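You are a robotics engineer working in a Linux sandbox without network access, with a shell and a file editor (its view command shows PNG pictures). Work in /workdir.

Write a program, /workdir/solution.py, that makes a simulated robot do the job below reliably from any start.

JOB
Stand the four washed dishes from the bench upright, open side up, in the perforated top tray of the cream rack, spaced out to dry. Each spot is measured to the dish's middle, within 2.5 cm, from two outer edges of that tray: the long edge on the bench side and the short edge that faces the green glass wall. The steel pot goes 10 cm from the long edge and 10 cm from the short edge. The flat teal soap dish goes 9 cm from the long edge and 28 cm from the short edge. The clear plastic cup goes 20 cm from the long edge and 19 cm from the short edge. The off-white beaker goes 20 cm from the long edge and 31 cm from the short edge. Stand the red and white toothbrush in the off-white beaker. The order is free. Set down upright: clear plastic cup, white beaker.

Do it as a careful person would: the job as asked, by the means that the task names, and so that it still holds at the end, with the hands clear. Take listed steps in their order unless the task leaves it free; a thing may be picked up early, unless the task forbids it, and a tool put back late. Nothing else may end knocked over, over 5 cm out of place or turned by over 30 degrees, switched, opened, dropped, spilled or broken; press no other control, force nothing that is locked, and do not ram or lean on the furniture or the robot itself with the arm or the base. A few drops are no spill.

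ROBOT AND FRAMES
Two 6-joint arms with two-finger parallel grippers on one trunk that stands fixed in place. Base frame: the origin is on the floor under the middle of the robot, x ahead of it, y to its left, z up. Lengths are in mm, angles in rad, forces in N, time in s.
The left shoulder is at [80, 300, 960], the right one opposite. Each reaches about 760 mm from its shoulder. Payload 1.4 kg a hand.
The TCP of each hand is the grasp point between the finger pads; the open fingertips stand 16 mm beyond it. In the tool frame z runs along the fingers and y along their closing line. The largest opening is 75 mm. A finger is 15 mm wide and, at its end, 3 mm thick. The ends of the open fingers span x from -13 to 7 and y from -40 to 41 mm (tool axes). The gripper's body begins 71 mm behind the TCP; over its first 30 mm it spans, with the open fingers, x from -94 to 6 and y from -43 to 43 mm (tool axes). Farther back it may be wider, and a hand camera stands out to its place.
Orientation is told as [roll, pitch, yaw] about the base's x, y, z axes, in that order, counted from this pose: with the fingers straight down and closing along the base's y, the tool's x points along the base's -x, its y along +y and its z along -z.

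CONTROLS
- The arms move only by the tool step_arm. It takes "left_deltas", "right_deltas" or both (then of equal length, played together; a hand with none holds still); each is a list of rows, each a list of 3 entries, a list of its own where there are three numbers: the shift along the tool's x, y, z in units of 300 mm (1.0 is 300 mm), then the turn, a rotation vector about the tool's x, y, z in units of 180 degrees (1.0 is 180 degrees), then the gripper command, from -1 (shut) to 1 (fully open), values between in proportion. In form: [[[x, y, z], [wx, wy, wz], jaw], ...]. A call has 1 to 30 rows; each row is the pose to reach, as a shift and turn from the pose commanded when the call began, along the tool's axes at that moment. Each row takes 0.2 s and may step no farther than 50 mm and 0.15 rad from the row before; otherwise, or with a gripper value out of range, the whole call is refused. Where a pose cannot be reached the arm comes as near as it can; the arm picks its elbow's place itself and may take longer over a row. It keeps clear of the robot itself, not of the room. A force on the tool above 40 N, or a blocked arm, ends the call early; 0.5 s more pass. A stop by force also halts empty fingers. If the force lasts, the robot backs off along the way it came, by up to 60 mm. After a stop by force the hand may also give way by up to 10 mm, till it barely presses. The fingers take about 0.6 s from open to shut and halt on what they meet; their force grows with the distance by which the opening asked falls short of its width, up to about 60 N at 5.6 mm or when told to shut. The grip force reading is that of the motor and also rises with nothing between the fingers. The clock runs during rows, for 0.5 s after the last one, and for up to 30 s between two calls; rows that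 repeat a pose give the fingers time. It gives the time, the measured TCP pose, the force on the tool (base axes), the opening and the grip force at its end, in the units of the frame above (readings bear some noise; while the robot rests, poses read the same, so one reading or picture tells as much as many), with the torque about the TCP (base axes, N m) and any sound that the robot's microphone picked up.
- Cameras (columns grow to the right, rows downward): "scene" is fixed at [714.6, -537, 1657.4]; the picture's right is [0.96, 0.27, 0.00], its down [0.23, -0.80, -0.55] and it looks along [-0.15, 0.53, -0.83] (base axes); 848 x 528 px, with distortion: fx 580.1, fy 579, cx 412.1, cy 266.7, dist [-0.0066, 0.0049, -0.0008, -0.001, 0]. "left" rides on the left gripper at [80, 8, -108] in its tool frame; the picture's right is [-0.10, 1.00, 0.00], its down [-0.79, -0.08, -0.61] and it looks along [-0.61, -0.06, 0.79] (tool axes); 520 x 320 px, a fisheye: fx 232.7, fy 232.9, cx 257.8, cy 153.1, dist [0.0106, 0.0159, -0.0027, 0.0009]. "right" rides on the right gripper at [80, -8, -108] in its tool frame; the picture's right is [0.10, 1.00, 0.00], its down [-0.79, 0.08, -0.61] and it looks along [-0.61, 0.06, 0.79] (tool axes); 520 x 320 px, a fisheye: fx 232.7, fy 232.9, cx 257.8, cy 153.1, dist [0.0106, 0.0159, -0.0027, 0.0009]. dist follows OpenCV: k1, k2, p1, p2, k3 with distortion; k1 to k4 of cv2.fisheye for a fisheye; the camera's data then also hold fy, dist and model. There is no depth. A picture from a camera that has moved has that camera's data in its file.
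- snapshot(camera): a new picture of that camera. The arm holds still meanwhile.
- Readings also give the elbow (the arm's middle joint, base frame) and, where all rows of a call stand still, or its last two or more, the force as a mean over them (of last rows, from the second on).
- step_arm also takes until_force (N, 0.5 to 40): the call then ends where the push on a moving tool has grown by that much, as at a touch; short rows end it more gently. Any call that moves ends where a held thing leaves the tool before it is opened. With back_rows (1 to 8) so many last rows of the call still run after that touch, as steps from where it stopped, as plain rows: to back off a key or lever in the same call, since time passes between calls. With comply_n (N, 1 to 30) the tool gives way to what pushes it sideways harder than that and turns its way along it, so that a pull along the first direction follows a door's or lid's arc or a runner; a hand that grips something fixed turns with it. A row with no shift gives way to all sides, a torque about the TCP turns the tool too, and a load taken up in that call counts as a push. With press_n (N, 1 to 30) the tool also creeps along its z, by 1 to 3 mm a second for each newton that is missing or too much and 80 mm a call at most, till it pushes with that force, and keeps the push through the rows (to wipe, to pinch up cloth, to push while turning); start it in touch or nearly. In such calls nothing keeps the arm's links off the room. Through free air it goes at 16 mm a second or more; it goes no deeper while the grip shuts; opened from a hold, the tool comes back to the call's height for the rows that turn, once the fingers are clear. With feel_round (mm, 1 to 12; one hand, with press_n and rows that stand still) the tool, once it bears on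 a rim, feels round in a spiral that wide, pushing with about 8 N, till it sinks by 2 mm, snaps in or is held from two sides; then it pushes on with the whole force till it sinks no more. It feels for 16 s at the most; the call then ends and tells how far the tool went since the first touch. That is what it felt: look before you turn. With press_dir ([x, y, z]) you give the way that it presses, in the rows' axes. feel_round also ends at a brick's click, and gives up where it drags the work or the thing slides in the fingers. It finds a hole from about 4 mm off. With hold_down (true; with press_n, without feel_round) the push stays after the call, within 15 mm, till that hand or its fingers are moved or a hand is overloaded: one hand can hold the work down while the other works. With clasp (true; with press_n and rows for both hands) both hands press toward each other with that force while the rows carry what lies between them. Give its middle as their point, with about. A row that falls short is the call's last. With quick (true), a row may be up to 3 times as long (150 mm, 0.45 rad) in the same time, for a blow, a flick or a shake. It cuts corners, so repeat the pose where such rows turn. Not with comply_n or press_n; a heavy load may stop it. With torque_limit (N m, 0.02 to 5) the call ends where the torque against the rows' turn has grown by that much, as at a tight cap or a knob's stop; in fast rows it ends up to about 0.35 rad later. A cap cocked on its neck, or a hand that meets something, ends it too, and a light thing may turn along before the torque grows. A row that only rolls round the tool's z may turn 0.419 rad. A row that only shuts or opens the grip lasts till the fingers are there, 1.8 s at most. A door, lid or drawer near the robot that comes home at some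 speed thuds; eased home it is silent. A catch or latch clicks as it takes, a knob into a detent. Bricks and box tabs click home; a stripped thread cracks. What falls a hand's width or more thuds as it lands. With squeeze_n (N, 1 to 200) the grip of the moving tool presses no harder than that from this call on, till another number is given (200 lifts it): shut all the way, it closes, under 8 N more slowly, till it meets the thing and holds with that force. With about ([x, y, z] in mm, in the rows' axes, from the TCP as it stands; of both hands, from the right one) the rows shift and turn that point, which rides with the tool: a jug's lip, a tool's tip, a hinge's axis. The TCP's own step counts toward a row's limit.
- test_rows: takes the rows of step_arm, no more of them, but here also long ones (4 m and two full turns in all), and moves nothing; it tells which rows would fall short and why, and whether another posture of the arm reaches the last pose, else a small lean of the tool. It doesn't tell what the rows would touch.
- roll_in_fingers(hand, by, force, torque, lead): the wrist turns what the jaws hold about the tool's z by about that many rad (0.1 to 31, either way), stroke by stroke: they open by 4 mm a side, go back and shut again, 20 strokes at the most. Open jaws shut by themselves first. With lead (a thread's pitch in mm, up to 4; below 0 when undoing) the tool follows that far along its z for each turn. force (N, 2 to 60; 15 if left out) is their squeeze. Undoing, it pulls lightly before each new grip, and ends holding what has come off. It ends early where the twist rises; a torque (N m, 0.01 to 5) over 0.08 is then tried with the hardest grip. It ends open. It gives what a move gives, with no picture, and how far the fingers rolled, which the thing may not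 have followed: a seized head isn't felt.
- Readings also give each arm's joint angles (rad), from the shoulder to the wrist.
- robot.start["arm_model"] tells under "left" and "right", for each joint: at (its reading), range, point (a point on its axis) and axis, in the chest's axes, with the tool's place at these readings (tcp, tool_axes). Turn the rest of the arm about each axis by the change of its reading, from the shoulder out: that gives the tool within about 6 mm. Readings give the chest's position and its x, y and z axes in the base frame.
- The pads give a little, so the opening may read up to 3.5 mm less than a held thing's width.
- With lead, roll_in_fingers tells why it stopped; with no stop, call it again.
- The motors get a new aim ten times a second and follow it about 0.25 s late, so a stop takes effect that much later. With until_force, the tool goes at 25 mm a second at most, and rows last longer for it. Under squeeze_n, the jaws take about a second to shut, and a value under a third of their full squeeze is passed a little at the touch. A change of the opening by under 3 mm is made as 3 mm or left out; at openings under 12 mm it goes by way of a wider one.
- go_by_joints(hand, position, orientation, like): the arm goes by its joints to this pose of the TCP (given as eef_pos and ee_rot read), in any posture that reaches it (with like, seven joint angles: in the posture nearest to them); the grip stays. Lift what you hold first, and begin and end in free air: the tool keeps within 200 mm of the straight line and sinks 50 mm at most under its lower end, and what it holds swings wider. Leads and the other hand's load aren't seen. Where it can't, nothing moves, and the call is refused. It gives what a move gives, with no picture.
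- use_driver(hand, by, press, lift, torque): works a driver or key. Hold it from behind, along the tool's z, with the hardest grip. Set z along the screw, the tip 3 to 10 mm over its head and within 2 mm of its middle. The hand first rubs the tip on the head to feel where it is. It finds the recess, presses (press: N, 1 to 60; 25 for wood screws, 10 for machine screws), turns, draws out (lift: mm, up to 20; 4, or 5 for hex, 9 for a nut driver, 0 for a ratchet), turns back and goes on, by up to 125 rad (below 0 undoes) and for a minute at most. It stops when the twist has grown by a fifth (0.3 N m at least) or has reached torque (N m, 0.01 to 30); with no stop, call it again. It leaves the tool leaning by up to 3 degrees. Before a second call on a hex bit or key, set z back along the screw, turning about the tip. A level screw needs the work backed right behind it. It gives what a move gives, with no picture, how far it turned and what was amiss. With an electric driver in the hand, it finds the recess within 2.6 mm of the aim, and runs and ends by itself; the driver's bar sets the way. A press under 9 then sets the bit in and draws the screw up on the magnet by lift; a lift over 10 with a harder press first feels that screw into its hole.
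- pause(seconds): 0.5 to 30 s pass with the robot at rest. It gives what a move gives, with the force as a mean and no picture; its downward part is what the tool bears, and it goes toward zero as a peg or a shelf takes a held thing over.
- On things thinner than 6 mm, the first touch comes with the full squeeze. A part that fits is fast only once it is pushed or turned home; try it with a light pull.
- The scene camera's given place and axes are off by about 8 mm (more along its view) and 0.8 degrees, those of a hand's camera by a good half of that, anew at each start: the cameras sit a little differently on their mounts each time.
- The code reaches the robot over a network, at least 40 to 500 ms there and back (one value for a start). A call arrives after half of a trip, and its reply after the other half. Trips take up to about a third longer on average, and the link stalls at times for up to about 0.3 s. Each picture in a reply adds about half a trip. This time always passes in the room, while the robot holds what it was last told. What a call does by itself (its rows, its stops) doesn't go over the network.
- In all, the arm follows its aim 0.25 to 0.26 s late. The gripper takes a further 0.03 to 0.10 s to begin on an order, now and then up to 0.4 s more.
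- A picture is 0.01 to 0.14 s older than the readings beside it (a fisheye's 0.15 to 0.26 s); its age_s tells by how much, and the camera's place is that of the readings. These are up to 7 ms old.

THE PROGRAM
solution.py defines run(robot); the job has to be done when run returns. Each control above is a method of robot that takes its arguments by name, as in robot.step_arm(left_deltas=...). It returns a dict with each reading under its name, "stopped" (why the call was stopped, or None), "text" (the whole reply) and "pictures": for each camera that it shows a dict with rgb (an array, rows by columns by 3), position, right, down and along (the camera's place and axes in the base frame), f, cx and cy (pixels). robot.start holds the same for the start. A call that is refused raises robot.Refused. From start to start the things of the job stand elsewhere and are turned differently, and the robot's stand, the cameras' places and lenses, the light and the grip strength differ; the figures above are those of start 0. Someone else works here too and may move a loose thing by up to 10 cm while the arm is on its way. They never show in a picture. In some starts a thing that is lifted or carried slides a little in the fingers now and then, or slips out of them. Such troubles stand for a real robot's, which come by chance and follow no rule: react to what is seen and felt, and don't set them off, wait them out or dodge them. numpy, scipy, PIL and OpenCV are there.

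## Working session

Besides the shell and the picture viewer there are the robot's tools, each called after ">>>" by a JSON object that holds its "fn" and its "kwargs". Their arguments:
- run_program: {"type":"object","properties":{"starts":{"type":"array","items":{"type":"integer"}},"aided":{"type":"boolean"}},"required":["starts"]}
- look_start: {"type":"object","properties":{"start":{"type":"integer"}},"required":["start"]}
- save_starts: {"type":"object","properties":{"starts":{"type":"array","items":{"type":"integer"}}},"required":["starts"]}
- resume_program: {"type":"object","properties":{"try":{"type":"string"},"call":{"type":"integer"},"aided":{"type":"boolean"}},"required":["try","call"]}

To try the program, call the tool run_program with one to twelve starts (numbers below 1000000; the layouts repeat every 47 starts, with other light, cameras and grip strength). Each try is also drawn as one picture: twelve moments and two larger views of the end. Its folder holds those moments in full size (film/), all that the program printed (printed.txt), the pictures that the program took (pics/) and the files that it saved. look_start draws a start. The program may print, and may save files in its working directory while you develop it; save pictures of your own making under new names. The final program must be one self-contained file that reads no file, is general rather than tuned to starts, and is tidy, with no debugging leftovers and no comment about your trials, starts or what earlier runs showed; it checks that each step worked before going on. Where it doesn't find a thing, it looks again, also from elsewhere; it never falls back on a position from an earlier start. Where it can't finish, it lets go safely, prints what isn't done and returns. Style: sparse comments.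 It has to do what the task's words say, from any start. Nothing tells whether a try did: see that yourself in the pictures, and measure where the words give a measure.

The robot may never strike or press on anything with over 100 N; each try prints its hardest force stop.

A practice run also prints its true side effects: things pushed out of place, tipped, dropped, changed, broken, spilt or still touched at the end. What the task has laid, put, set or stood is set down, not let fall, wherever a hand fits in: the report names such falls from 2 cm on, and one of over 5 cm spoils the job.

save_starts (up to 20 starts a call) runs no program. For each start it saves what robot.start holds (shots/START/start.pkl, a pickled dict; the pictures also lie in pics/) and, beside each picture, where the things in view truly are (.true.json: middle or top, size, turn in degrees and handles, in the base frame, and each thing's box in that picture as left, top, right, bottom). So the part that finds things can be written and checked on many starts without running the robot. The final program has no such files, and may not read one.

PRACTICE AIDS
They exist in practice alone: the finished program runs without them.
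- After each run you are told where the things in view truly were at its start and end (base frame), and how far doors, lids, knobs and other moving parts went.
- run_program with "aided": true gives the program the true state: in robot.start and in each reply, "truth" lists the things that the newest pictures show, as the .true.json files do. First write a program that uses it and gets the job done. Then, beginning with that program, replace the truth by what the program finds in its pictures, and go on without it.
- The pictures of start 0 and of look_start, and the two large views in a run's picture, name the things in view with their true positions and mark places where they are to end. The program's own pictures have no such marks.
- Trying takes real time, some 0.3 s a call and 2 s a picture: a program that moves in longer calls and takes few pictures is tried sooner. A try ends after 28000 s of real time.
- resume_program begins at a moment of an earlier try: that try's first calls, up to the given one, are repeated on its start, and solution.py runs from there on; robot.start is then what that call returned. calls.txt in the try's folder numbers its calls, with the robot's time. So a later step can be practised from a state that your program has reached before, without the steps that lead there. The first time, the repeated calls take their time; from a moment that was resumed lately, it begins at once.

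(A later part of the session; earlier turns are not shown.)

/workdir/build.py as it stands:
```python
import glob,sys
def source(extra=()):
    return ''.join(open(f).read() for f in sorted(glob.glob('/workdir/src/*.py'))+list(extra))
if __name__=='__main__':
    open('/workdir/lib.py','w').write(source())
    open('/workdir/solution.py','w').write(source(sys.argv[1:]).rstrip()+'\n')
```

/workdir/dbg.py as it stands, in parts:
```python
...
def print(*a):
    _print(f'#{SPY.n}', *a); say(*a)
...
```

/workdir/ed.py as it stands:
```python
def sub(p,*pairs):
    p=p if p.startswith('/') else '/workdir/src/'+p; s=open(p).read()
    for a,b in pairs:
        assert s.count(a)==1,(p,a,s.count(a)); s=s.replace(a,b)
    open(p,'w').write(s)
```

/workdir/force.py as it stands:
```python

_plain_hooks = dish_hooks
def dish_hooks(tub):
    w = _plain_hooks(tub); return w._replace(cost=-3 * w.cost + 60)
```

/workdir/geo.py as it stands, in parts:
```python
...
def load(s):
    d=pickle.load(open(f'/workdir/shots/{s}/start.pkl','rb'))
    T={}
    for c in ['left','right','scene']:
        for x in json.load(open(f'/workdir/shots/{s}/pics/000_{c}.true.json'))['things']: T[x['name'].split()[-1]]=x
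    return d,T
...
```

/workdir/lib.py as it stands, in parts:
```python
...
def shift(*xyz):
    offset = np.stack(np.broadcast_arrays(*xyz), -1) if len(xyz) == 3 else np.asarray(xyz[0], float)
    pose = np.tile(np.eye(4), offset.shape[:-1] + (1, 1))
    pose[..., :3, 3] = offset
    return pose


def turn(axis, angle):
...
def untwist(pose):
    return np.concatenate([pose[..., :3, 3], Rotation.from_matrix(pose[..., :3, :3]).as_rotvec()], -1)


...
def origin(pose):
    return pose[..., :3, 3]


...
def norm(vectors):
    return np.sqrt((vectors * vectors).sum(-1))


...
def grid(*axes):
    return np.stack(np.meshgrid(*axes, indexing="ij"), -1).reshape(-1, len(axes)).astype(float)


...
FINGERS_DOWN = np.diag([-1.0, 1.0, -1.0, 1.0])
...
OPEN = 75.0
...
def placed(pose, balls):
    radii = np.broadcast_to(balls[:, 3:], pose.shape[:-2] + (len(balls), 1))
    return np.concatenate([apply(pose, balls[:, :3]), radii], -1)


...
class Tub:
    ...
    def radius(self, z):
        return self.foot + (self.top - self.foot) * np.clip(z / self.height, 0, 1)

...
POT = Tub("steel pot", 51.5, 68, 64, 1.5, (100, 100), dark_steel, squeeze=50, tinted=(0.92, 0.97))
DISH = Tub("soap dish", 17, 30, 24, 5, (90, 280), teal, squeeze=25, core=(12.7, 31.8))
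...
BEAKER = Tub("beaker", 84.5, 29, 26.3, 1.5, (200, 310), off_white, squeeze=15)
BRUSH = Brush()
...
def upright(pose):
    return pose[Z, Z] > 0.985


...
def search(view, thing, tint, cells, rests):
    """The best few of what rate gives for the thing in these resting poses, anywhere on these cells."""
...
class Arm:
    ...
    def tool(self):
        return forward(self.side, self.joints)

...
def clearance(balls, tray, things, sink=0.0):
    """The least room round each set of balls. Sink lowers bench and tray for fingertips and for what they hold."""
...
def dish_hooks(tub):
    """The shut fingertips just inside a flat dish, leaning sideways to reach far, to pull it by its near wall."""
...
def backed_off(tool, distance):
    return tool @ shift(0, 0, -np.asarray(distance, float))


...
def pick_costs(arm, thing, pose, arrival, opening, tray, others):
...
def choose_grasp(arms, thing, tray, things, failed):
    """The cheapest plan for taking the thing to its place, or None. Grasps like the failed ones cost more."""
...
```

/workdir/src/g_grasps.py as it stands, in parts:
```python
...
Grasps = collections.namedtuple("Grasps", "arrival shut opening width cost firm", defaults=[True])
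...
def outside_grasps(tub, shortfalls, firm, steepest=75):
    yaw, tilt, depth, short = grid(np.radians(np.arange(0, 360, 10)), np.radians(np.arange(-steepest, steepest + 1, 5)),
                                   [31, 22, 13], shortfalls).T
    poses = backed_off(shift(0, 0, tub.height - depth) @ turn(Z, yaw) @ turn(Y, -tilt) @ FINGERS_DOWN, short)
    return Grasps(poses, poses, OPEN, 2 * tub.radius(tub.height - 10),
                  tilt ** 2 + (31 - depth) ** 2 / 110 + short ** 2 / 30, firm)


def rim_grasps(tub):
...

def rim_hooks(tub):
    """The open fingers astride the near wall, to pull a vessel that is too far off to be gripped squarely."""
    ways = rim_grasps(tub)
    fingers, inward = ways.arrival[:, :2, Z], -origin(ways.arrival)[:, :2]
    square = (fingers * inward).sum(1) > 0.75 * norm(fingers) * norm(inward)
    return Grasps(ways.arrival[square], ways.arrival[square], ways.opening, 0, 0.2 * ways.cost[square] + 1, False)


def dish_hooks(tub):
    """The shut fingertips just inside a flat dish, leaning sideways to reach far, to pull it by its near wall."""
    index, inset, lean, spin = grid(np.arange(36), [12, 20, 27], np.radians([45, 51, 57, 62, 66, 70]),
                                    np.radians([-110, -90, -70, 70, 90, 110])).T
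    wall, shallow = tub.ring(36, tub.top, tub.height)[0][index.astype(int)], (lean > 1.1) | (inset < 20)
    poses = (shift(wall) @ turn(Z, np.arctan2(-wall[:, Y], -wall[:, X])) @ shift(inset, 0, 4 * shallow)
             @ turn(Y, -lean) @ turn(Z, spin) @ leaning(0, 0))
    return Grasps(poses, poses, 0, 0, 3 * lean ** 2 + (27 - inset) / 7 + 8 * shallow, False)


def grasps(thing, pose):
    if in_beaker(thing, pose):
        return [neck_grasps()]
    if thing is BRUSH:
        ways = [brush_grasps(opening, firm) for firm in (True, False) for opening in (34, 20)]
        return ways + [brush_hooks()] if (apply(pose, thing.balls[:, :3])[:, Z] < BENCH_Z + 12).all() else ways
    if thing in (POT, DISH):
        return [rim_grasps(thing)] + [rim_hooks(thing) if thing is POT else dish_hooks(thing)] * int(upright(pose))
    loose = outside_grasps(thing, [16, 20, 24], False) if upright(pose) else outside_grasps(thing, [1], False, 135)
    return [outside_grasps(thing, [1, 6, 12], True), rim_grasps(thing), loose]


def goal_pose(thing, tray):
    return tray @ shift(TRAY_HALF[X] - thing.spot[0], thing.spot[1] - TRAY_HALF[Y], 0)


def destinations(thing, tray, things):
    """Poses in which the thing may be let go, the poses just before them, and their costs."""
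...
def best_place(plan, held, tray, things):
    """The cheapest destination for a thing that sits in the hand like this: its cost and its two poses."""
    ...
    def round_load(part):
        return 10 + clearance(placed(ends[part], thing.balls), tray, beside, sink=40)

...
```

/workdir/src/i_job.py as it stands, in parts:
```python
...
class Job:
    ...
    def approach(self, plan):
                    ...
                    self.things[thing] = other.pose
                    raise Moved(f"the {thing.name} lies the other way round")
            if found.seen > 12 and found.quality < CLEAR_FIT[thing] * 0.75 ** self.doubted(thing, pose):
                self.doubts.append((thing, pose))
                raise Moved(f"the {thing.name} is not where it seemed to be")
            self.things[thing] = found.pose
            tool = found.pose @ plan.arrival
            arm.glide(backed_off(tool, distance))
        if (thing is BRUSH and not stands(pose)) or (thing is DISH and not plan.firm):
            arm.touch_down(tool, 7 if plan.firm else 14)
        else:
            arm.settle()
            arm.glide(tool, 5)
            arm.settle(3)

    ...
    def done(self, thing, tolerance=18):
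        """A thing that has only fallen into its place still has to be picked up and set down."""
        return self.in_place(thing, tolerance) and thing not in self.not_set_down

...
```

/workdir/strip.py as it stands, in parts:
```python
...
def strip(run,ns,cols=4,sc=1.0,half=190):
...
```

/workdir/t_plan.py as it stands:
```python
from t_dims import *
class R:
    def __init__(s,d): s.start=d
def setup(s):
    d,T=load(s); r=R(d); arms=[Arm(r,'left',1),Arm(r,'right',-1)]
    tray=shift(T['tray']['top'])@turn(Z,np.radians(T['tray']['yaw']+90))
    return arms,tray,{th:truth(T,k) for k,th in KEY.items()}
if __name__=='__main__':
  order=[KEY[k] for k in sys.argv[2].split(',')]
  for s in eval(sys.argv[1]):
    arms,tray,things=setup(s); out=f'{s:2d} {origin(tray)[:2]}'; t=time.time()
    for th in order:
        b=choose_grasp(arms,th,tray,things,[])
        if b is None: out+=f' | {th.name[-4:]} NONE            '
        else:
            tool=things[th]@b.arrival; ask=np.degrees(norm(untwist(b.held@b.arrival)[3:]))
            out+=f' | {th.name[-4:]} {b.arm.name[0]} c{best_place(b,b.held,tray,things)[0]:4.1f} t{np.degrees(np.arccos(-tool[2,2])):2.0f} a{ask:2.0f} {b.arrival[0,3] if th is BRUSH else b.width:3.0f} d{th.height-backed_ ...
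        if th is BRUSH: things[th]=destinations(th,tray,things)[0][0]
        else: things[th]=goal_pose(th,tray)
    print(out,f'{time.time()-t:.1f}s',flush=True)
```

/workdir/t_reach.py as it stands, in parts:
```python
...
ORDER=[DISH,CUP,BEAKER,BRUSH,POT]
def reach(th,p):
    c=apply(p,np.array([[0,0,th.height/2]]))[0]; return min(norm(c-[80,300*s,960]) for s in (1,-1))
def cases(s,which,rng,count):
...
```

```bash
cd /workdir && python3 build.py && cat > t_out2.py <<'EOF'
from t_reach import *
import multiprocessing as mp, lib
G=choose_grasp.__globals__; plain=G['grasps']
def one(s):
    R=[]
    for arms,tray,things,th,d,a in cases(s,[POT],np.random.default_rng(s),30):
        r=reach(th,things[th])
        if r<770: R.append((round(r),'ok','ok')); continue
        G['grasps']=plain; b=choose_grasp(arms,th,tray,things,[])
        G['grasps']=lambda t,p:[dish_hooks(t)]; c=choose_grasp(arms,th,tray,things,[])
        R.append((round(r),'ok' if b else 'none','ok' if c else 'none'))
    return s,R
if __name__=='__main__':
    with mp.Pool(2) as p:
        for s,R in p.imap(one,[8,30,6,11,34]): print(s,len(R),sorted(r for r in R if r[0]>=770))
EOF
time python3 t_out2.py
```

```text
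8 30 [(786, 'ok', 'ok'), (792, 'ok', 'ok'), (793, 'ok', 'ok'), (799, 'ok', 'ok'), (800, 'ok', 'ok'), (804, 'none', 'ok'), (805, 'none', 'ok'), (806, 'none', 'ok'), (808, 'none', 'ok'), (810, 'none', 'ok'), (835, 'none', 'none')]
30 30 [(773, 'ok', 'ok'), (784, 'ok', 'ok'), (787, 'ok', 'ok'), (792, 'none', 'ok'), (800, 'ok', 'ok'), (801, 'none', 'ok'), (808, 'none', 'ok'), (808, 'none', 'ok'), (813, 'none', 'ok'), (813, 'none', 'ok'), (813, 'none', 'ok'), (814, 'none', 'ok'), (822, 'none', 'ok'), (822, 'none', 'ok'), (838, 'none', 'none'), (839, 'none', 'none')]
6 30 []
11 30 []
34 30 []
real	0m6.662s
user	0m10.927s
sys	0m0.839s
```

```bash
cd /workdir && cp -r src src_063 && cat > /tmp/e1.py <<'EOF'
from ed import sub
s=open('src/g_grasps.py').read()
a=s.index('def rim_hooks'); b=s.index('def dish_hooks')
open('src/g_grasps.py','w').write(s[:a]+s[b:])
sub('g_grasps.py',("""def dish_hooks(tub):
    \"\"\"The shut fingertips just inside a flat dish, leaning sideways to reach far, to pull it by its near wall.\"\"\"""",
"""def rim_hooks(tub):
    \"\"\"The shut fingertips just inside a low vessel, leaning sideways to reach far, to pull it by its near wall.\"\"\""""),
("""        return [rim_grasps(thing)] + [rim_hooks(thing) if thing is POT else dish_hooks(thing)] * int(upright(pose))
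""","""        return [rim_grasps(thing), rim_hooks(thing)] if upright(pose) else [rim_grasps(thing)]
"""))
sub('i_job.py',("(thing is DISH and not plan.firm)","not plan.width"))
EOF
python3 /tmp/e1.py; sed -i 's/dish_hooks/rim_hooks/' force.py; cat > pottest.py <<'EOF'

# dev only: pot only; force = extra cost on the first plan
_plain_hooks = rim_hooks
def rim_hooks(tub):
    w = _plain_hooks(tub); k = int(round(JOB.robot.start['pictures']['scene']['f'] * 10)) % 2
    return w._replace(cost=w.cost - 30 * (not JOB.failed) - k * 4 * w.cost * (not JOB.failed))
Job.next_plan = lambda job: None if job.done(POT) or POT in job.missing or job.tries[POT] > 5 else choose_grasp(job.arms, POT, job.tray, job.things, job.failed)
EOF
python3 build.py; python3 - <<'EOF'
from t_reach import *
for s in (8,30,36,42,45,34,6):
    arms,tray,things=setup(s)
    for th in ORDER[:-1]: things[th]=destinations(th,tray,things)[0][0] if th is BRUSH else goal_pose(th,tray)
    b=choose_grasp(arms,POT,tray,things,[]); print(s,round(reach(POT,things[POT])),b.firm,round(np.degrees(np.arccos(-(things[POT]@b.arrival)[2,2]))),np.degrees(norm(untwist(b.held@b.arrival)[3:])).round())
EOF
python3 build.py verb.py dbg.py pottest.py
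```

```text
8 751 False 57 0.0
30 751 False 57 0.0
36 751 False 57 0.0
42 751 False 57 0.0
45 751 False 57 0.0
34 499 True 4 0.0
6 663 True 50 0.0
```

>>> {"fn": "run_program", "kwargs": {"starts": [8,30,36,42,45,55], "aided": true}}

```text
start 8: the program ran to its end; ended at 269 s after 129 calls; force stops 0; side effects: dose cup tipped; picture: runs/064_start8/film.png
truly, at the start (base frame, mm): steel pot middle [804.0, 154.0, 826.0], turned -45.0 degrees; top rack tray top [453.0, 99.0, 820.0], turned -45.0 degrees; soap dish middle [533.0, 313.0, 808.0], turned -45.0 degrees; clear dosing cup middle [677.0, 239.0, 835.0], turned -45.0 degrees; white beaker middle [659.0, 441.0, 843.0], turned 70.0 degrees; old toothbrush middle [645.0, 296.0, 805.0], turned -45.0 degrees; green bench drawer middle [533.0, 533.0, 669.0], slid to 0.0 (shut 0.0, open 330.0)
truly, at the end (base frame, mm): steel pot middle [542.0, 56.0, 846.0], turned -19.0 degrees; top rack tray top [453.0, 99.0, 820.0], turned -45.0 degrees; soap dish middle [533.0, 313.0, 808.0], turned -45.0 degrees; clear dosing cup middle [943.0, -46.0, 827.0], turned -112.0 degrees; white beaker middle [659.0, 441.0, 843.0], turned 70.0 degrees; old toothbrush middle [644.0, 297.0, 805.0], turned -45.0 degrees; green bench drawer middle [533.0, 533.0, 669.0], slid to 0.0 (shut 0.0, open 330.0)
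truly, parts that move: green bench drawer slides from 0 (shut) to 330 (open) mm: 0 at the start, 0 to 0 on the way, 0 at the end; yellow bench drawer slides from 0 (shut) to 330 (open) mm: 0 at the start, 0 to 0 on the way, 0 at the end
#69 the clear cup has been moved
#129 Not done: soap dish, clear cup, beaker, toothbrush
#129 time 401 cpu 95

start 30: the program ran to its end; ended at 178 s after 85 calls; force stops 0; side effects: none; picture: runs/064_start30/film.png
truly, at the start (base frame, mm): steel pot middle [804.0, 154.0, 826.0], turned -45.0 degrees; top rack tray top [453.0, 99.0, 820.0], turned -45.0 degrees; soap dish middle [582.0, 542.0, 808.0], turned -45.0 degrees; clear dosing cup middle [677.0, 239.0, 835.0], turned -45.0 degrees; white beaker middle [542.0, 372.0, 843.0], turned -104.0 degrees; old toothbrush middle [645.0, 296.0, 805.0], turned -45.0 degrees; green bench drawer middle [533.0, 533.0, 669.0], slid to 0.0 (shut 0.0, open 330.0)
truly, at the end (base frame, mm): steel pot middle [541.0, 60.0, 846.0], turned -34.0 degrees; top rack tray top [453.0, 99.0, 820.0], turned -45.0 degrees; soap dish middle [582.0, 542.0, 808.0], turned -45.0 degrees; clear dosing cup middle [666.0, 246.0, 835.0], turned -55.0 degrees; white beaker middle [542.0, 372.0, 843.0], turned -104.0 degrees; old toothbrush middle [645.0, 296.0, 805.0], turned -45.0 degrees; green bench drawer middle [533.0, 533.0, 669.0], slid to 0.0 (shut 0.0, open 330.0)
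truly, parts that move: green bench drawer slides from 0 (shut) to 330 (open) mm: 0 at the start, 0 to 0 on the way, 0 at the end; yellow bench drawer slides from 0 (shut) to 330 (open) mm: 0 at the start, 0 to 0 on the way, 0 at the end
#85 Not done: soap dish, clear cup, beaker, toothbrush
#85 time 205 cpu 28

start 36: the program ran to its end; ended at 262 s after 126 calls; force stops 0; side effects: dose cup tipped; picture: runs/064_start36/film.png
truly, at the start (base frame, mm): steel pot middle [804.0, 154.0, 826.0], turned -45.0 degrees; top rack tray top [453.0, 99.0, 820.0], turned -45.0 degrees; soap dish middle [565.0, 564.0, 808.0], turned -45.0 degrees; clear dosing cup middle [677.0, 239.0, 835.0], turned -45.0 degrees; white beaker middle [622.0, 454.0, 843.0], turned -126.0 degrees; old toothbrush middle [645.0, 296.0, 805.0], turned -45.0 degrees; green bench drawer middle [533.0, 533.0, 669.0], slid to 0.0 (shut 0.0, open 330.0)
truly, at the end (base frame, mm): steel pot middle [542.0, 56.0, 846.0], turned -77.0 degrees; top rack tray top [453.0, 99.0, 820.0], turned -45.0 degrees; soap dish middle [565.0, 564.0, 808.0], turned -45.0 degrees; clear dosing cup middle [656.0, 286.0, 827.0], turned 7.0 degrees; white beaker middle [622.0, 454.0, 843.0], turned -126.0 degrees; old toothbrush middle [633.0, 327.0, 805.0], turned -49.0 degrees; green bench drawer middle [533.0, 533.0, 669.0], slid to 0.0 (shut 0.0, open 330.0)
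truly, parts that move: green bench drawer slides from 0 (shut) to 330 (open) mm: 0 at the start, 0 to 0 on the way, 0 at the end; yellow bench drawer slides from 0 (shut) to 330 (open) mm: 0 at the start, 0 to 0 on the way, 0 at the end
#73 the clear cup has been moved
#126 Not done: soap dish, clear cup, beaker, toothbrush
#126 time 380 cpu 88

start 42: the program ran to its end; ended at 158 s after 88 calls; force stops 0; side effects: none; picture: runs/064_start42/film.png
truly, at the start (base frame, mm): steel pot middle [804.0, 154.0, 826.0], turned -45.0 degrees; top rack tray top [453.0, 99.0, 820.0], turned -45.0 degrees; soap dish middle [540.0, 550.0, 808.0], turned -45.0 degrees; clear dosing cup middle [677.0, 239.0, 835.0], turned -45.0 degrees; white beaker middle [679.0, 433.0, 843.0], turned -33.0 degrees; old toothbrush middle [645.0, 296.0, 805.0], turned -45.0 degrees; green bench drawer middle [533.0, 533.0, 669.0], slid to 0.0 (shut 0.0, open 330.0)
truly, at the end (base frame, mm): steel pot middle [544.0, 57.0, 846.0], turned -37.0 degrees; top rack tray top [453.0, 99.0, 820.0], turned -45.0 degrees; soap dish middle [540.0, 550.0, 808.0], turned -45.0 degrees; clear dosing cup middle [667.0, 245.0, 835.0], turned -53.0 degrees; white beaker middle [679.0, 433.0, 843.0], turned -33.0 degrees; old toothbrush middle [645.0, 296.0, 805.0], turned -45.0 degrees; green bench drawer middle [533.0, 533.0, 669.0], slid to 0.0 (shut 0.0, open 330.0)
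truly, parts that move: green bench drawer slides from 0 (shut) to 330 (open) mm: 0 at the start, 0 to 0 on the way, 0 at the end; yellow bench drawer slides from 0 (shut) to 330 (open) mm: 0 at the start, 0 to 0 on the way, 0 at the end
#88 Not done: soap dish, clear cup, beaker, toothbrush
#88 time 189 cpu 28

start 45: the program ran to its end; ended at 219 s after 110 calls; force stops 0; side effects: none; picture: runs/064_start45/film.png
truly, at the start (base frame, mm): steel pot middle [804.0, 154.0, 826.0], turned -45.0 degrees; top rack tray top [453.0, 99.0, 820.0], turned -45.0 degrees; soap dish middle [567.0, 563.0, 808.0], turned -45.0 degrees; clear dosing cup middle [677.0, 239.0, 835.0], turned -45.0 degrees; white beaker middle [600.0, 406.0, 843.0], turned 19.0 degrees; old toothbrush middle [645.0, 296.0, 805.0], turned -45.0 degrees; green bench drawer middle [533.0, 533.0, 669.0], slid to 0.0 (shut 0.0, open 330.0)
truly, at the end (base frame, mm): steel pot middle [544.0, 54.0, 846.0], turned -79.0 degrees; top rack tray top [453.0, 99.0, 820.0], turned -45.0 degrees; soap dish middle [567.0, 563.0, 808.0], turned -45.0 degrees; clear dosing cup middle [677.0, 239.0, 835.0], turned -45.0 degrees; white beaker middle [600.0, 406.0, 843.0], turned 19.0 degrees; old toothbrush middle [645.0, 296.0, 805.0], turned -45.0 degrees; green bench drawer middle [533.0, 533.0, 669.0], slid to 0.0 (shut 0.0, open 330.0)
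truly, parts that move: green bench drawer slides from 0 (shut) to 330 (open) mm: 0 at the start, 0 to 0 on the way, 0 at the end; yellow bench drawer slides from 0 (shut) to 330 (open) mm: 0 at the start, 0 to 0 on the way, 0 at the end
#76 STOPPED stopped in row 7 (left hand): the held thing left the tool; the commanded pose is now the measured one
#76 the steel pot has slipped out of the fingers
#110 Not done: soap dish, clear cup, beaker, toothbrush
#110 time 273 cpu 43

start 55: the program ran to its end; ended at 387 s after 189 calls; force stops 0; side effects: none; picture: runs/064_start55/film.png
truly, at the start (base frame, mm): steel pot middle [804.0, 154.0, 826.0], turned -45.0 degrees; top rack tray top [453.0, 99.0, 820.0], turned -45.0 degrees; soap dish middle [533.0, 313.0, 808.0], turned -45.0 degrees; clear dosing cup middle [677.0, 239.0, 835.0], turned -45.0 degrees; white beaker middle [659.0, 441.0, 843.0], turned 70.0 degrees; old toothbrush middle [645.0, 296.0, 805.0], turned -45.0 degrees; green bench drawer middle [533.0, 533.0, 669.0], slid to 0.0 (shut 0.0, open 330.0)
truly, at the end (base frame, mm): steel pot middle [539.0, 58.0, 846.0], turned -83.0 degrees; top rack tray top [453.0, 99.0, 820.0], turned -45.0 degrees; soap dish middle [533.0, 313.0, 808.0], turned -45.0 degrees; clear dosing cup middle [660.0, 269.0, 835.0], turned -57.0 degrees; white beaker middle [659.0, 441.0, 843.0], turned 70.0 degrees; old toothbrush middle [643.0, 298.0, 805.0], turned -45.0 degrees; green bench drawer middle [533.0, 533.0, 669.0], slid to 0.0 (shut 0.0, open 330.0)
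truly, parts that move: green bench drawer slides from 0 (shut) to 330 (open) mm: 0 at the start, 0 to 0 on the way, 0 at the end; yellow bench drawer slides from 0 (shut) to 330 (open) mm: 0 at the start, 0 to 0 on the way, 0 at the end
#74 the clear cup has been moved
#120 the clear cup has been moved
#189 Not done: soap dish, clear cup, beaker, toothbrush
#189 time 521 cpu 81
```

```bash
cd /workdir; for s in 8 30 36 42 45 55; do echo == $s; grep "PLAN\|SURVEY\|down\|moved$\|grip 0" runs/064_start$s/dbg.txt | sed -e "s/SURVEY.*('pot', \(\[[^]]*\]\).*/pot \1/" | cut -c1-130; python3 - <<EOF
import pickle
L=pickle.load(open('/workdir/runs/064_start$s/log.pkl','rb')); prev=None; o=[]
for n,k,kw,r in L['log']:
    for t in r.get('truth') or []:
        if t['name'].endswith('dosing cup') and t['centre']!=prev: prev=t['centre']; o.append((n,[int(v) for v in prev]))
print('cup',o[:8])
EOF
done
```

```text
== 8
#37 pot [287.0, -210.0, -20.0]
#37 PLAN steel pot ('left', 'firm False open 0 place 9.0 tilt 57 askew 0', [-49.0, 49.0, 64.0])
#50 down [ 0.5 -0.4 -2.4]
#55 pot [238.0, -155.0, -20.0]
#55 PLAN steel pot ('left', 'firm True open 48.56 place 0.0 tilt 38 askew 20', [-32.0, 60.0, 40.0])
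#65 grip 0 gap 6.7 F 52.2 miss [-0.9  0.8 -4.5]
#69 the clear cup has been moved
#100 pot [212.0, -96.0, -20.0]
#100 PLAN steel pot ('left', 'firm True open 48.56 place 0.0 tilt 40 askew 0', [63.0, 22.0, 40.0])
#110 grip 0 gap 5.0 F 51.9 miss [ 2.9 -1.9  1.7]
#124 down [ 2.4 -2.   3.2]
#129 pot [33.0, -94.0, 0.0]
cup [(1, [677, 239, 835]), (65, [669, 250, 835]), (66, [664, 255, 835]), (74, [660, 267, 835]), (77, [661, 267, 835]), (80, [889, 209, 827]), (81, [955, 17, 827]), (82, [954, 10, 827])]
== 30
#36 pot [287.0, -211.0, -20.0]
#36 PLAN steel pot ('left', 'firm False open 0 place 9.7 tilt 57 askew 0', [-49.0, 49.0, 64.0])
#50 down [ 1.7  0.9 -4.9]
#55 pot [256.0, -172.0, -20.0]
#55 PLAN steel pot ('left', 'firm True open 48.56 place 0.0 tilt 52 askew 10', [-63.0, 23.0, 39.0])
#67 grip 0 gap 5.9 F 54.3 miss [-1.7 -0.1 -1.7]
#80 down [ 3.3 -1.5  3.9]
#85 pot [35.0, -90.0, 0.0]
cup [(1, [677, 239, 835]), (68, [666, 245, 835]), (69, [666, 246, 835])]
== 36
#36 pot [286.0, -211.0, -20.0]
#36 PLAN steel pot ('left', 'firm False open 0 place 9.0 tilt 57 askew 0', [-49.0, 49.0, 64.0])
#50 down [ 2.8  0.9 -4.3]
#55 pot [237.0, -155.0, -20.0]
#55 PLAN steel pot ('left', 'firm True open 48.56 place 0.0 tilt 38 askew 20', [-32.0, 60.0, 40.0])
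#65 grip 0 gap 5.7 F 51.9 miss [ 0.9  0.1 -2.1]
#73 the clear cup has been moved
#98 pot [211.0, -100.0, -20.0]
#98 PLAN steel pot ('left', 'firm True open 48.56 place 0.0 tilt 30 askew 0', [-52.0, -41.0, 41.0])
#108 grip 0 gap 7.0 F 51.6 miss [ 2.9 -0.9  0.1]
#121 down [ 2.2 -2.3  2.4]
#126 pot [33.0, -94.0, 0.0]
cup [(1, [677, 239, 835]), (65, [670, 247, 835]), (66, [662, 254, 835]), (78, [656, 290, 835]), (85, [658, 286, 827]), (86, [659, 286, 827]), (87, [660, 287, 827]), (88, [661, 287, 827])]
== 42
#38 pot [287.0, -211.0, -20.0]
#38 PLAN steel pot ('left', 'firm False open 0 place 10.3 tilt 57 askew 0', [-31.0, 45.0, 60.0])
#52 down [ 2.  -0.6 -4.4]
#57 pot [265.0, -170.0, -20.0]
#57 PLAN steel pot ('left', 'firm True open 48.56 place 0.0 tilt 52 askew 10', [-63.0, 23.0, 39.0])
#67 grip 0 gap 6.7 F 53.6 miss [ 0.  -0.2  0.6]
#83 down [ 1.7 -2.7  0.3]
#88 pot [35.0, -94.0, 0.0]
cup [(1, [677, 239, 835]), (68, [668, 245, 835]), (69, [667, 245, 835])]
== 45
#37 pot [288.0, -209.0, -20.0]
#37 PLAN steel pot ('left', 'firm False open 0 place 7.1 tilt 51 askew 0', [-56.0, 39.0, 66.0])
#51 down [ 6.2  1.8 -5.1]
#56 pot [243.0, -179.0, -20.0]
#56 PLAN steel pot ('left', 'firm True open 48.56 place 0.0 tilt 54 askew 20', [-23.0, 63.0, 39.0])
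#69 grip 0 gap 7.0 F 49.6 miss [-1.4  1.1 -1.9]
#81 pot [210.0, -160.0, -20.0]
#81 PLAN steel pot ('left', 'firm True open 48.56 place 0.0 tilt 52 askew 10', [-34.0, 58.0, 39.0])
#91 grip 0 gap 7.5 F 47.0 miss [3.8 0.7 0.9]
#105 down [ 4.8 -0.8  3.3]
#110 pot [33.0, -96.0, 0.0]
cup [(1, [677, 239, 835])]
== 55
#37 pot [288.0, -211.0, -20.0]
#37 PLAN steel pot ('left', 'firm False open 0 place 10.1 tilt 57 askew 0', [-31.0, 45.0, 60.0])
#51 down [ 2.6  0.4 -4.2]
#56 pot [264.0, -170.0, -20.0]
#56 PLAN steel pot ('left', 'firm True open 48.56 place 0.0 tilt 52 askew 10', [-63.0, 23.0, 39.0])
#66 grip 0 gap 6.2 F 52.2 miss [-0.3 -0.3  0.8]
#74 the clear cup has been moved
#95 down [ 1.6 -0.7  3.8]
#101 pot [258.0, -172.0, -20.0]
#101 PLAN steel pot ('left', 'firm True open 48.56 place 0.0 tilt 46 askew 20', [-52.0, 43.0, 40.0])
#111 grip 0 gap 4.4 F 52.1 miss [ 1.  -0.7  0.2]
#120 the clear cup has been moved
#148 down [ 3.4 -1.3  3. ]
#156 pot [227.0, -120.0, -20.0]
#156 PLAN steel pot ('left', 'firm True open 48.56 place 0.0 tilt 42 askew 10', [-22.0, 63.0, 40.0])
#169 grip 0 gap 7.0 F 52.1 miss [ 2.   0.9 -0.6]
#184 down [ 2.6 -2.2 -0.4]
#189 pot [34.0, -91.0, 0.0]
cup [(1, [677, 239, 835]), (67, [667, 245, 835]), (68, [667, 246, 835]), (79, [662, 249, 838]), (80, [663, 249, 838]), (82, [672, 243, 835]), (96, [681, 236, 835]), (98, [683, 235, 835])]
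```

```bash
cd /workdir && python3 - <<'EOF'
import glob,re
n=0;runs=0
for f in sorted(glob.glob('runs/0[1-6]*/dbg.txt')):
    if int(f[5:8])<13: continue
    runs+=1; hold=False; plan=''
    for l in open(f):
        if ' PLAN ' in l: plan=l.split('PLAN ')[1][:12]
        m=re.search(r' grip ([\d.]+) gap',l)
        if m: hold=float(m[1])==0
        if 'has been moved' in l:
            n+=1
            if hold: print(f,plan,l.strip())
print(runs,n)
EOF
grep -l "has been moved" runs/0{33,48,49,57}_*/printed.txt | wc -l; grep -h "has been moved\|not where" runs/0{33,48,49,57}_*/printed.txt | sort | uniq -c
```

```text
runs/013_start148/dbg.txt beaker ('lef #120 the soap dish has been moved
runs/064_start36/dbg.txt steel pot (' #73 the clear cup has been moved
runs/064_start55/dbg.txt steel pot (' #74 the clear cup has been moved
runs/064_start55/dbg.txt steel pot (' #120 the clear cup has been moved
runs/064_start8/dbg.txt steel pot (' #69 the clear cup has been moved
134 41
10
      4 the beaker has been moved
      3 the clear cup has been moved
      4 the soap dish has been moved
      1 the toothbrush has been moved
```

```bash
cd /workdir && cat > /tmp/e1.py <<'EOF'
from ed import sub
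sub('g_grasps.py',("return 10 + clearance(placed(ends[part], thing.balls), tray, beside, sink=40)","return (10 if plan.firm else -8) + clearance(placed(ends[part], thing.balls), tray, beside, sink=60)"))
EOF
python3 /tmp/e1.py; python3 build.py; awk 'length>120' src/*.py; cat > t_chain.py <<'EOF'
from t_reach import *
import multiprocessing as mp
def chain(arms,tray,things,th):
    out=''; things=dict(things); failed=[]
    for k in range(4):
        b=choose_grasp(arms,th,tray,things,failed)
        if b is None: return out+' NONE'
        c,end,_=best_place(b,b.held,tray,things); tool=things[th]@b.arrival; ask=np.degrees(norm(untwist(b.held@b.arrival)[3:]))
        out+=f' | {b.arm.name[0]} t{np.degrees(np.arccos(-tool[2,2])):.0f}'
        if b.firm: return out+f' a{ask:.0f}'
        out+=f' {"carry" if b.width else "drag"} {norm(origin(end)-origin(things[th])):.0f} p{c:.0f}'; failed.append(b)
        things[th]=shift(-.1*(origin(end)-origin(things[th])))@end
    return out
def one(s):
    arms,tray,things=setup(s); R=[]
    for th in ORDER:
        R.append((s,th.name,round(reach(th,things[th])),'start',chain(arms,tray,things,th)))
        things[th]=destinations(th,tray,things)[0][0] if th is BRUSH else goal_pose(th,tray)
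    for arms,tray,things,th,d,a in cases(s,ORDER,np.random.default_rng(s),int(sys.argv[1])):
        r=reach(th,things[th]); R.append((s,th.name,round(r),'moved',chain(arms,tray,things,th) if r>700 else ''))
    return R
if __name__=='__main__':
    with mp.Pool(2) as p: R=sum(p.map(one,range(47)),[])
    for r in R:
        if r[3]=='start' and ('drag' in r[4] or 'NONE' in r[4] or 'carry' in r[4]): print(*r)
    for th in ORDER:
        v=[r for r in R if r[1]==th.name and r[3]=='moved']; print(th.name,len(v),'none',sorted((r[2],r[0]) for r in v if 'NONE' in r[4]),'ok max',sorted(r[2] for r in v if 'NONE' not in r[4])[-5:])
EOF
time python3 t_chain.py 6
```

```text
1 soap dish 724 start  | l t51 drag 104 p4 | l t19 a0
8 steel pot 751 start  | l t57 drag 104 p4 | l t33 a10
24 beaker 759 start  | l t75 carry 64 p9 | l t65 a0
30 steel pot 751 start  | l t57 drag 104 p4 | l t33 a10
34 soap dish 760 start  | r t57 drag 80 p10 | r t44 a0
36 steel pot 751 start  | l t57 drag 104 p4 | l t33 a10
42 steel pot 751 start  | l t57 drag 104 p4 | l t33 a10
45 steel pot 751 start  | l t57 drag 104 p4 | l t33 a10
soap dish 282 none [(782, 34), (806, 13), (815, 13), (821, 34), (824, 34), (852, 34)] ok max [785, 786, 789, 791, 797]
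clear cup 282 none [(734, 17), (738, 6), (739, 24)] ok max [729, 732, 733, 734, 738]
beaker 282 none [(766, 17), (771, 46), (772, 5), (772, 28), (773, 17), (775, 37), (776, 0), (778, 2), (785, 28), (786, 28), (789, 34), (790, 6), (794, 28), (803, 37), (807, 24), (821, 24), (830, 24)] ok max [756, 762, 764, 764, 765]
toothbrush 282 none [(797, 24)] ok max [775, 776, 778, 784, 788]
steel pot 282 none [(830, 8), (830, 8), (841, 30)] ok max [803, 806, 806, 810, 817]
real	3m49.314s
user	6m56.383s
sys	0m23.004s
```

```bash
cd /workdir && cat > t_farbeaker.py <<'EOF'
from t_reach import *
arms,tray,things=setup(28); arm=arms[0]
others={}
for r in range(760,800,4):
    x=80+np.sqrt(r*r-117**2); pose=shift(x,300,800); best=[]
    for short in (24,28,32,36,40):
        yaw,tilt,depth,roll=grid(np.radians(np.arange(-20,21,5)),np.radians(np.arange(60,96,2.5)),[31,22,13,7],np.radians([0,-15,15,-30,30,180])).T
        P=backed_off(shift(0,0,BEAKER.height-depth)@turn(Z,yaw)@turn(Y,-tilt)@FINGERS_DOWN@turn(Z,roll),short)
        c=pick_costs(arm,BEAKER,pose,P,OPEN,tray,others); i=c.argmin()
        if np.isfinite(c[i]): best.append((short,int(np.degrees(tilt[i])),int(depth[i]),int(np.degrees(roll[i])),round(float(c[i]),1)))
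    print(r,best)
EOF
python3 t_farbeaker.py
```

```text
760 [(24, 75, 7, 14, 0.9), (28, 75, 7, 14, 0.0), (32, 77, 7, 29, 0.0), (36, 75, 13, 29, 0.0), (40, 72, 22, 29, 0.0)]
764 [(24, 77, 13, 29, 1.8), (28, 77, 13, 29, 0.2), (32, 77, 7, 29, 0.0), (36, 77, 7, 29, 0.0), (40, 75, 13, 29, 0.0)]
768 [(24, 80, 7, 29, 2.6), (28, 77, 13, 29, 0.5), (32, 77, 7, 29, 0.0), (36, 77, 7, 29, 0.0), (40, 77, 13, 29, 0.0)]
772 [(24, 82, 7, 29, 3.3), (28, 80, 7, 29, 0.8), (32, 80, 7, 29, 0.2), (36, 77, 7, 29, 0.0), (40, 77, 13, 29, 0.0)]
776 [(24, 82, 7, 29, 4.4), (28, 80, 7, 29, 1.8), (32, 80, 7, 29, 0.5), (36, 80, 7, 29, 0.1), (40, 77, 13, 29, 0.0)]
780 [(24, 85, 7, 29, 9.5), (28, 80, 7, 29, 3.3), (32, 80, 7, 29, 1.5), (36, 80, 7, 29, 0.4), (40, 80, 7, 29, 0.0)]
784 [(28, 85, 7, 29, 9.3), (32, 82, 7, 29, 3.9), (36, 80, 7, 29, 1.5), (40, 80, 7, 29, 0.4)]
788 [(32, 85, 7, 29, 9.0), (36, 82, 7, 29, 3.7), (40, 80, 7, 29, 1.5)]
792 [(36, 85, 7, 29, 8.7), (40, 82, 7, 29, 3.5)]
796 [(40, 85, 7, 29, 8.5)]
```

```bash
cd /workdir && sed -i 's/\[0,-15,15,-30,30,180\]/[0,180]/' t_farbeaker.py && python3 t_farbeaker.py; grep -H "PLAN beaker.*firm False" -A25 runs/0[2-6]*/dbg.txt | grep "PLAN beaker\|grip 0\|fit 2" | cut -c1-190 | head -30
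```

```text
760 [(24, 75, 7, 0, 1.8), (28, 75, 7, 0, 0.6), (32, 75, 7, 0, 0.2), (36, 72, 7, 0, 0.0), (40, 72, 13, 0, 0.0)]
764 [(24, 75, 7, 0, 3.1), (28, 75, 7, 0, 1.6), (32, 75, 7, 0, 0.5), (36, 75, 7, 0, 0.1), (40, 72, 13, 0, 0.0)]
768 [(24, 77, 7, 0, 5.8), (28, 75, 7, 0, 3.0), (32, 75, 7, 0, 1.5), (36, 75, 7, 0, 0.4), (40, 75, 7, 0, 0.0)]
772 [(28, 77, 7, 0, 5.3), (32, 75, 7, 0, 2.9), (36, 75, 7, 0, 1.4), (40, 75, 7, 0, 0.4)]
776 [(28, 80, 7, 0, 10.4), (32, 77, 7, 0, 4.9), (36, 77, 7, 0, 3.3), (40, 75, 7, 0, 1.4)]
780 [(32, 80, 7, 0, 9.9), (36, 77, 7, 0, 4.5), (40, 77, 7, 0, 2.9)]
784 [(36, 80, 7, 0, 9.3), (40, 77, 7, 0, 4.2)]
788 [(40, 80, 7, 0, 8.8)]
792 []
796 []
runs/020_start1052/dbg.txt:#5 PLAN beaker ('left', 'firm False open 75.0 place 8.3 tilt 39 askew 0', [-1.0, 0.0, 54.0])
runs/020_start1052/dbg.txt-#15 grip 0 gap 59.1 F 9.9 miss [ 2.6  0.8 -1.4]
runs/020_start1052/dbg.txt-#19 fit 2 beaker q 0.36 seen 28 ev 6.3 moved [-1.7 -2.5  2.6 -2.8 -1.8 -2.5] err [4.2 1.  5.6] tilt 87/87
runs/020_start1052/dbg.txt-#19 fit 2 beaker q 0.39 seen 27 ev 6.8 moved [-0.2 -2.5  3.8 -2.4 -4.1 -2.5] err [3.1 1.2 5.7] tilt 87/85
runs/020_start1052/dbg.txt-#23 fit 2 beaker q 0.45 seen 22 ev 7.1 moved [-0.6  0.8 -4.5  1.4  1.6 -3.7] err [8.6 9.9 3.3] tilt 89/89
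runs/020_start1052/dbg.txt-#23 fit 2 beaker q 0.43 seen 23 ev 6.9 moved [-1.   0.2 -4.6  1.3  1.7 12. ] err [8.9 9.9 3.5] tilt 89/90
runs/023_start2360/dbg.txt:#359 PLAN beaker ('left', 'firm False open 75.0 place 13.5 tilt 32 askew 0', [-1.0, -0.0, 53.0])
runs/023_start2360/dbg.txt-#368 PLAN beaker ('left', 'firm True open 75.0 place 2.0 tilt 59 askew 0', [-0.0, 0.0, 54.0])
runs/027_start3428/dbg.txt:#4 PLAN beaker ('right', 'firm False open 75.0 place 14.9 tilt 41 askew 0', [-1.0, 1.0, 54.0])
runs/027_start3428/dbg.txt:#16 PLAN beaker ('right', 'firm False open 75.0 place 14.9 tilt 41 askew 0', [-1.0, 1.0, 54.0])
runs/030_start4771/dbg.txt:#96 PLAN beaker ('left', 'firm False open 75.0 place 11.8 tilt 75 askew 0', [-22.0, 8.0, 78.0])
runs/030_start4771/dbg.txt-#106 grip 0 gap 57.6 F 15.3 miss [-0.8 -0.5 -3.6]
runs/030_start4771/dbg.txt-#110 fit 2 beaker q 0.41 seen 36 ev 9.8 moved [ 4.2 -1.3  6.1 -1.9 -4.6  0. ] err [-2.6  4.1  2.1] tilt 0/4
runs/030_start4771/dbg.txt-#110 fit 2 beaker q 0.41 seen 36 ev 10.0 moved [ 4.2 -1.5  6.2 -2.5 -4.9  2.2] err [-2.8  4.2  2.1] tilt 0/5
runs/030_start4771/dbg.txt-#114 fit 2 beaker q 0.40 seen 36 ev 9.7 moved [ 0.9  0.8  0.1  0.6 -0.8 -0.5] err [-1.6  4.7  2.1] tilt 4/1
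runs/030_start4771/dbg.txt-#114 fit 2 beaker q 0.41 seen 36 ev 9.7 moved [ 0.9  0.7  0.1  0.5 -0.9 -2. ] err [-1.6  4.7  2.1] tilt 4/1
```

```bash
cd /workdir && cat > /tmp/e1.py <<'EOF'
from ed import sub
sub('g_grasps.py',("""    loose = outside_grasps(thing, [16, 20, 24], False) if upright(pose) else outside_grasps(thing, [1], False, 135)
""","""    shortfalls, steepest = ([16, 20, 24, 28, 32], 75) if upright(pose) else ([1, 8], 135)
    loose = outside_grasps(thing, shortfalls, False, steepest)
"""),
("""    return Grasps(poses, poses, OPEN, 2 * tub.radius(tub.height - 10),
""","""    return Grasps(poses, poses, OPEN, 2 * tub.radius(tub.height - 10) - 4 * (not firm),
"""))
EOF
python3 /tmp/e1.py; cat > beakertest.py <<'EOF'

_plain_out = outside_grasps
def outside_grasps(tub, shortfalls, firm, steepest=75):
    return _plain_out(tub, [32] if not firm and not JOB.failed else shortfalls, firm, steepest)
Job.next_plan = lambda job: None if job.done(BEAKER) or BEAKER in job.missing or job.tries[BEAKER] > 4 else choose_grasp(job.arms, BEAKER, job.tray, job.things, job.failed)
EOF
python3 build.py verb.py dbg.py beakertest.py
```

```text
(no output)
```

>>> {"fn": "run_program", "kwargs": {"starts": [24,71,118,165], "aided": true}}

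```text
start 24: the program ran to its end; ended at 114 s after 51 calls; force stops 0; side effects: none; picture: runs/065_start24/film.png
truly, at the start (base frame, mm): steel pot middle [728.0, -210.0, 826.0], turned -90.0 degrees; top rack tray top [440.0, 0.0, 820.0], turned -90.0 degrees; soap dish middle [707.0, 261.0, 808.0], turned -90.0 degrees; clear dosing cup middle [697.0, -60.0, 835.0], turned -90.0 degrees; white beaker middle [810.0, 128.0, 843.0], turned -41.0 degrees; old toothbrush middle [715.0, 3.0, 805.0], turned -90.0 degrees
truly, at the end (base frame, mm): steel pot middle [728.0, -210.0, 826.0], turned -90.0 degrees; top rack tray top [440.0, 0.0, 820.0], turned -90.0 degrees; soap dish middle [707.0, 261.0, 808.0], turned -90.0 degrees; clear dosing cup middle [697.0, -60.0, 835.0], turned -90.0 degrees; white beaker middle [829.0, 120.0, 843.0], turned -33.0 degrees; old toothbrush middle [715.0, 3.0, 805.0], turned -90.0 degrees
truly, parts that move: frosted sliding door slides from 0 (shut) to 650 (open) mm: 650 at the start, 650 to 650 on the way, 650 at the end; green bench drawer slides from 0 (shut) to 330 (open) mm: 0 at the start, 0 to 0 on the way, 0 at the end
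#46 the fingers missed the beaker
#51 Not done: soap dish, clear cup, beaker, toothbrush, steel pot
#51 time 127 cpu 20

start 71: the program ran to its end; ended at 140 s after 73 calls; force stops 0; side effects: none; picture: runs/065_start71/film.png
truly, at the start (base frame, mm): steel pot middle [728.0, -210.0, 826.0], turned -90.0 degrees; top rack tray top [440.0, 0.0, 820.0], turned -90.0 degrees; soap dish middle [707.0, 261.0, 808.0], turned -90.0 degrees; clear dosing cup middle [697.0, -60.0, 835.0], turned -90.0 degrees; white beaker middle [810.0, 128.0, 843.0], turned -41.0 degrees; old toothbrush middle [715.0, 3.0, 805.0], turned -90.0 degrees
truly, at the end (base frame, mm): steel pot middle [728.0, -210.0, 826.0], turned -90.0 degrees; top rack tray top [440.0, 0.0, 820.0], turned -90.0 degrees; soap dish middle [707.0, 261.0, 808.0], turned -90.0 degrees; clear dosing cup middle [697.0, -60.0, 835.0], turned -90.0 degrees; white beaker middle [374.0, 124.0, 863.0], turned -69.0 degrees; old toothbrush middle [715.0, 3.0, 805.0], turned -90.0 degrees; frosted sliding door middle [111.0, -727.0, 1021.0], slid to 650.0 (shut 0.0, open 650.0)
truly, parts that move: frosted sliding door slides from 0 (shut) to 650 (open) mm: 650 at the start, 650 to 650 on the way, 650 at the end; green bench drawer slides from 0 (shut) to 330 (open) mm: 0 at the start, 0 to 0 on the way, 0 at the end
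#40 the beaker has been moved
#73 Not done: soap dish, clear cup, toothbrush, steel pot
#73 time 166 cpu 24

start 118: the program ran to its end; ended at 118 s after 52 calls; force stops 0; side effects: none; picture: runs/065_start118/film.png
truly, at the start (base frame, mm): steel pot middle [728.0, -210.0, 826.0], turned -90.0 degrees; top rack tray top [440.0, 0.0, 820.0], turned -90.0 degrees; soap dish middle [707.0, 261.0, 808.0], turned -90.0 degrees; clear dosing cup middle [697.0, -60.0, 835.0], turned -90.0 degrees; white beaker middle [810.0, 128.0, 843.0], turned -41.0 degrees; old toothbrush middle [715.0, 3.0, 805.0], turned -90.0 degrees
truly, at the end (base frame, mm): steel pot middle [728.0, -210.0, 826.0], turned -90.0 degrees; top rack tray top [440.0, 0.0, 820.0], turned -90.0 degrees; soap dish middle [707.0, 261.0, 808.0], turned -90.0 degrees; clear dosing cup middle [697.0, -60.0, 835.0], turned -90.0 degrees; white beaker middle [822.0, 123.0, 843.0], turned -33.0 degrees; old toothbrush middle [715.0, 3.0, 805.0], turned -90.0 degrees
truly, parts that move: frosted sliding door slides from 0 (shut) to 650 (open) mm: 650 at the start, 650 to 650 on the way, 650 at the end
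#47 the fingers missed the beaker
#52 Not done: soap dish, clear cup, beaker, toothbrush, steel pot
#52 time 133 cpu 23

start 165: the program ran to its end; ended at 111 s after 51 calls; force stops 0; side effects: none; picture: runs/065_start165/film.png
truly, at the start (base frame, mm): steel pot middle [728.0, -210.0, 826.0], turned -90.0 degrees; top rack tray top [440.0, 0.0, 820.0], turned -90.0 degrees; soap dish middle [707.0, 261.0, 808.0], turned -90.0 degrees; clear dosing cup middle [697.0, -60.0, 835.0], turned -90.0 degrees; white beaker middle [810.0, 128.0, 843.0], turned -41.0 degrees; old toothbrush middle [715.0, 3.0, 805.0], turned -90.0 degrees
truly, at the end (base frame, mm): steel pot middle [728.0, -210.0, 826.0], turned -90.0 degrees; top rack tray top [440.0, 0.0, 820.0], turned -90.0 degrees; soap dish middle [707.0, 261.0, 808.0], turned -90.0 degrees; clear dosing cup middle [697.0, -60.0, 835.0], turned -90.0 degrees; white beaker middle [828.0, 120.0, 843.0], turned -46.0 degrees; old toothbrush middle [715.0, 3.0, 805.0], turned -90.0 degrees
truly, parts that move: frosted sliding door slides from 0 (shut) to 650 (open) mm: 650 at the start, 650 to 650 on the way, 650 at the end; green bench drawer slides from 0 (shut) to 330 (open) mm: 0 at the start, 0 to 0 on the way, 0 at the end
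#46 the fingers missed the beaker
#51 Not done: soap dish, clear cup, beaker, toothbrush, steel pot
#51 time 131 cpu 25
```

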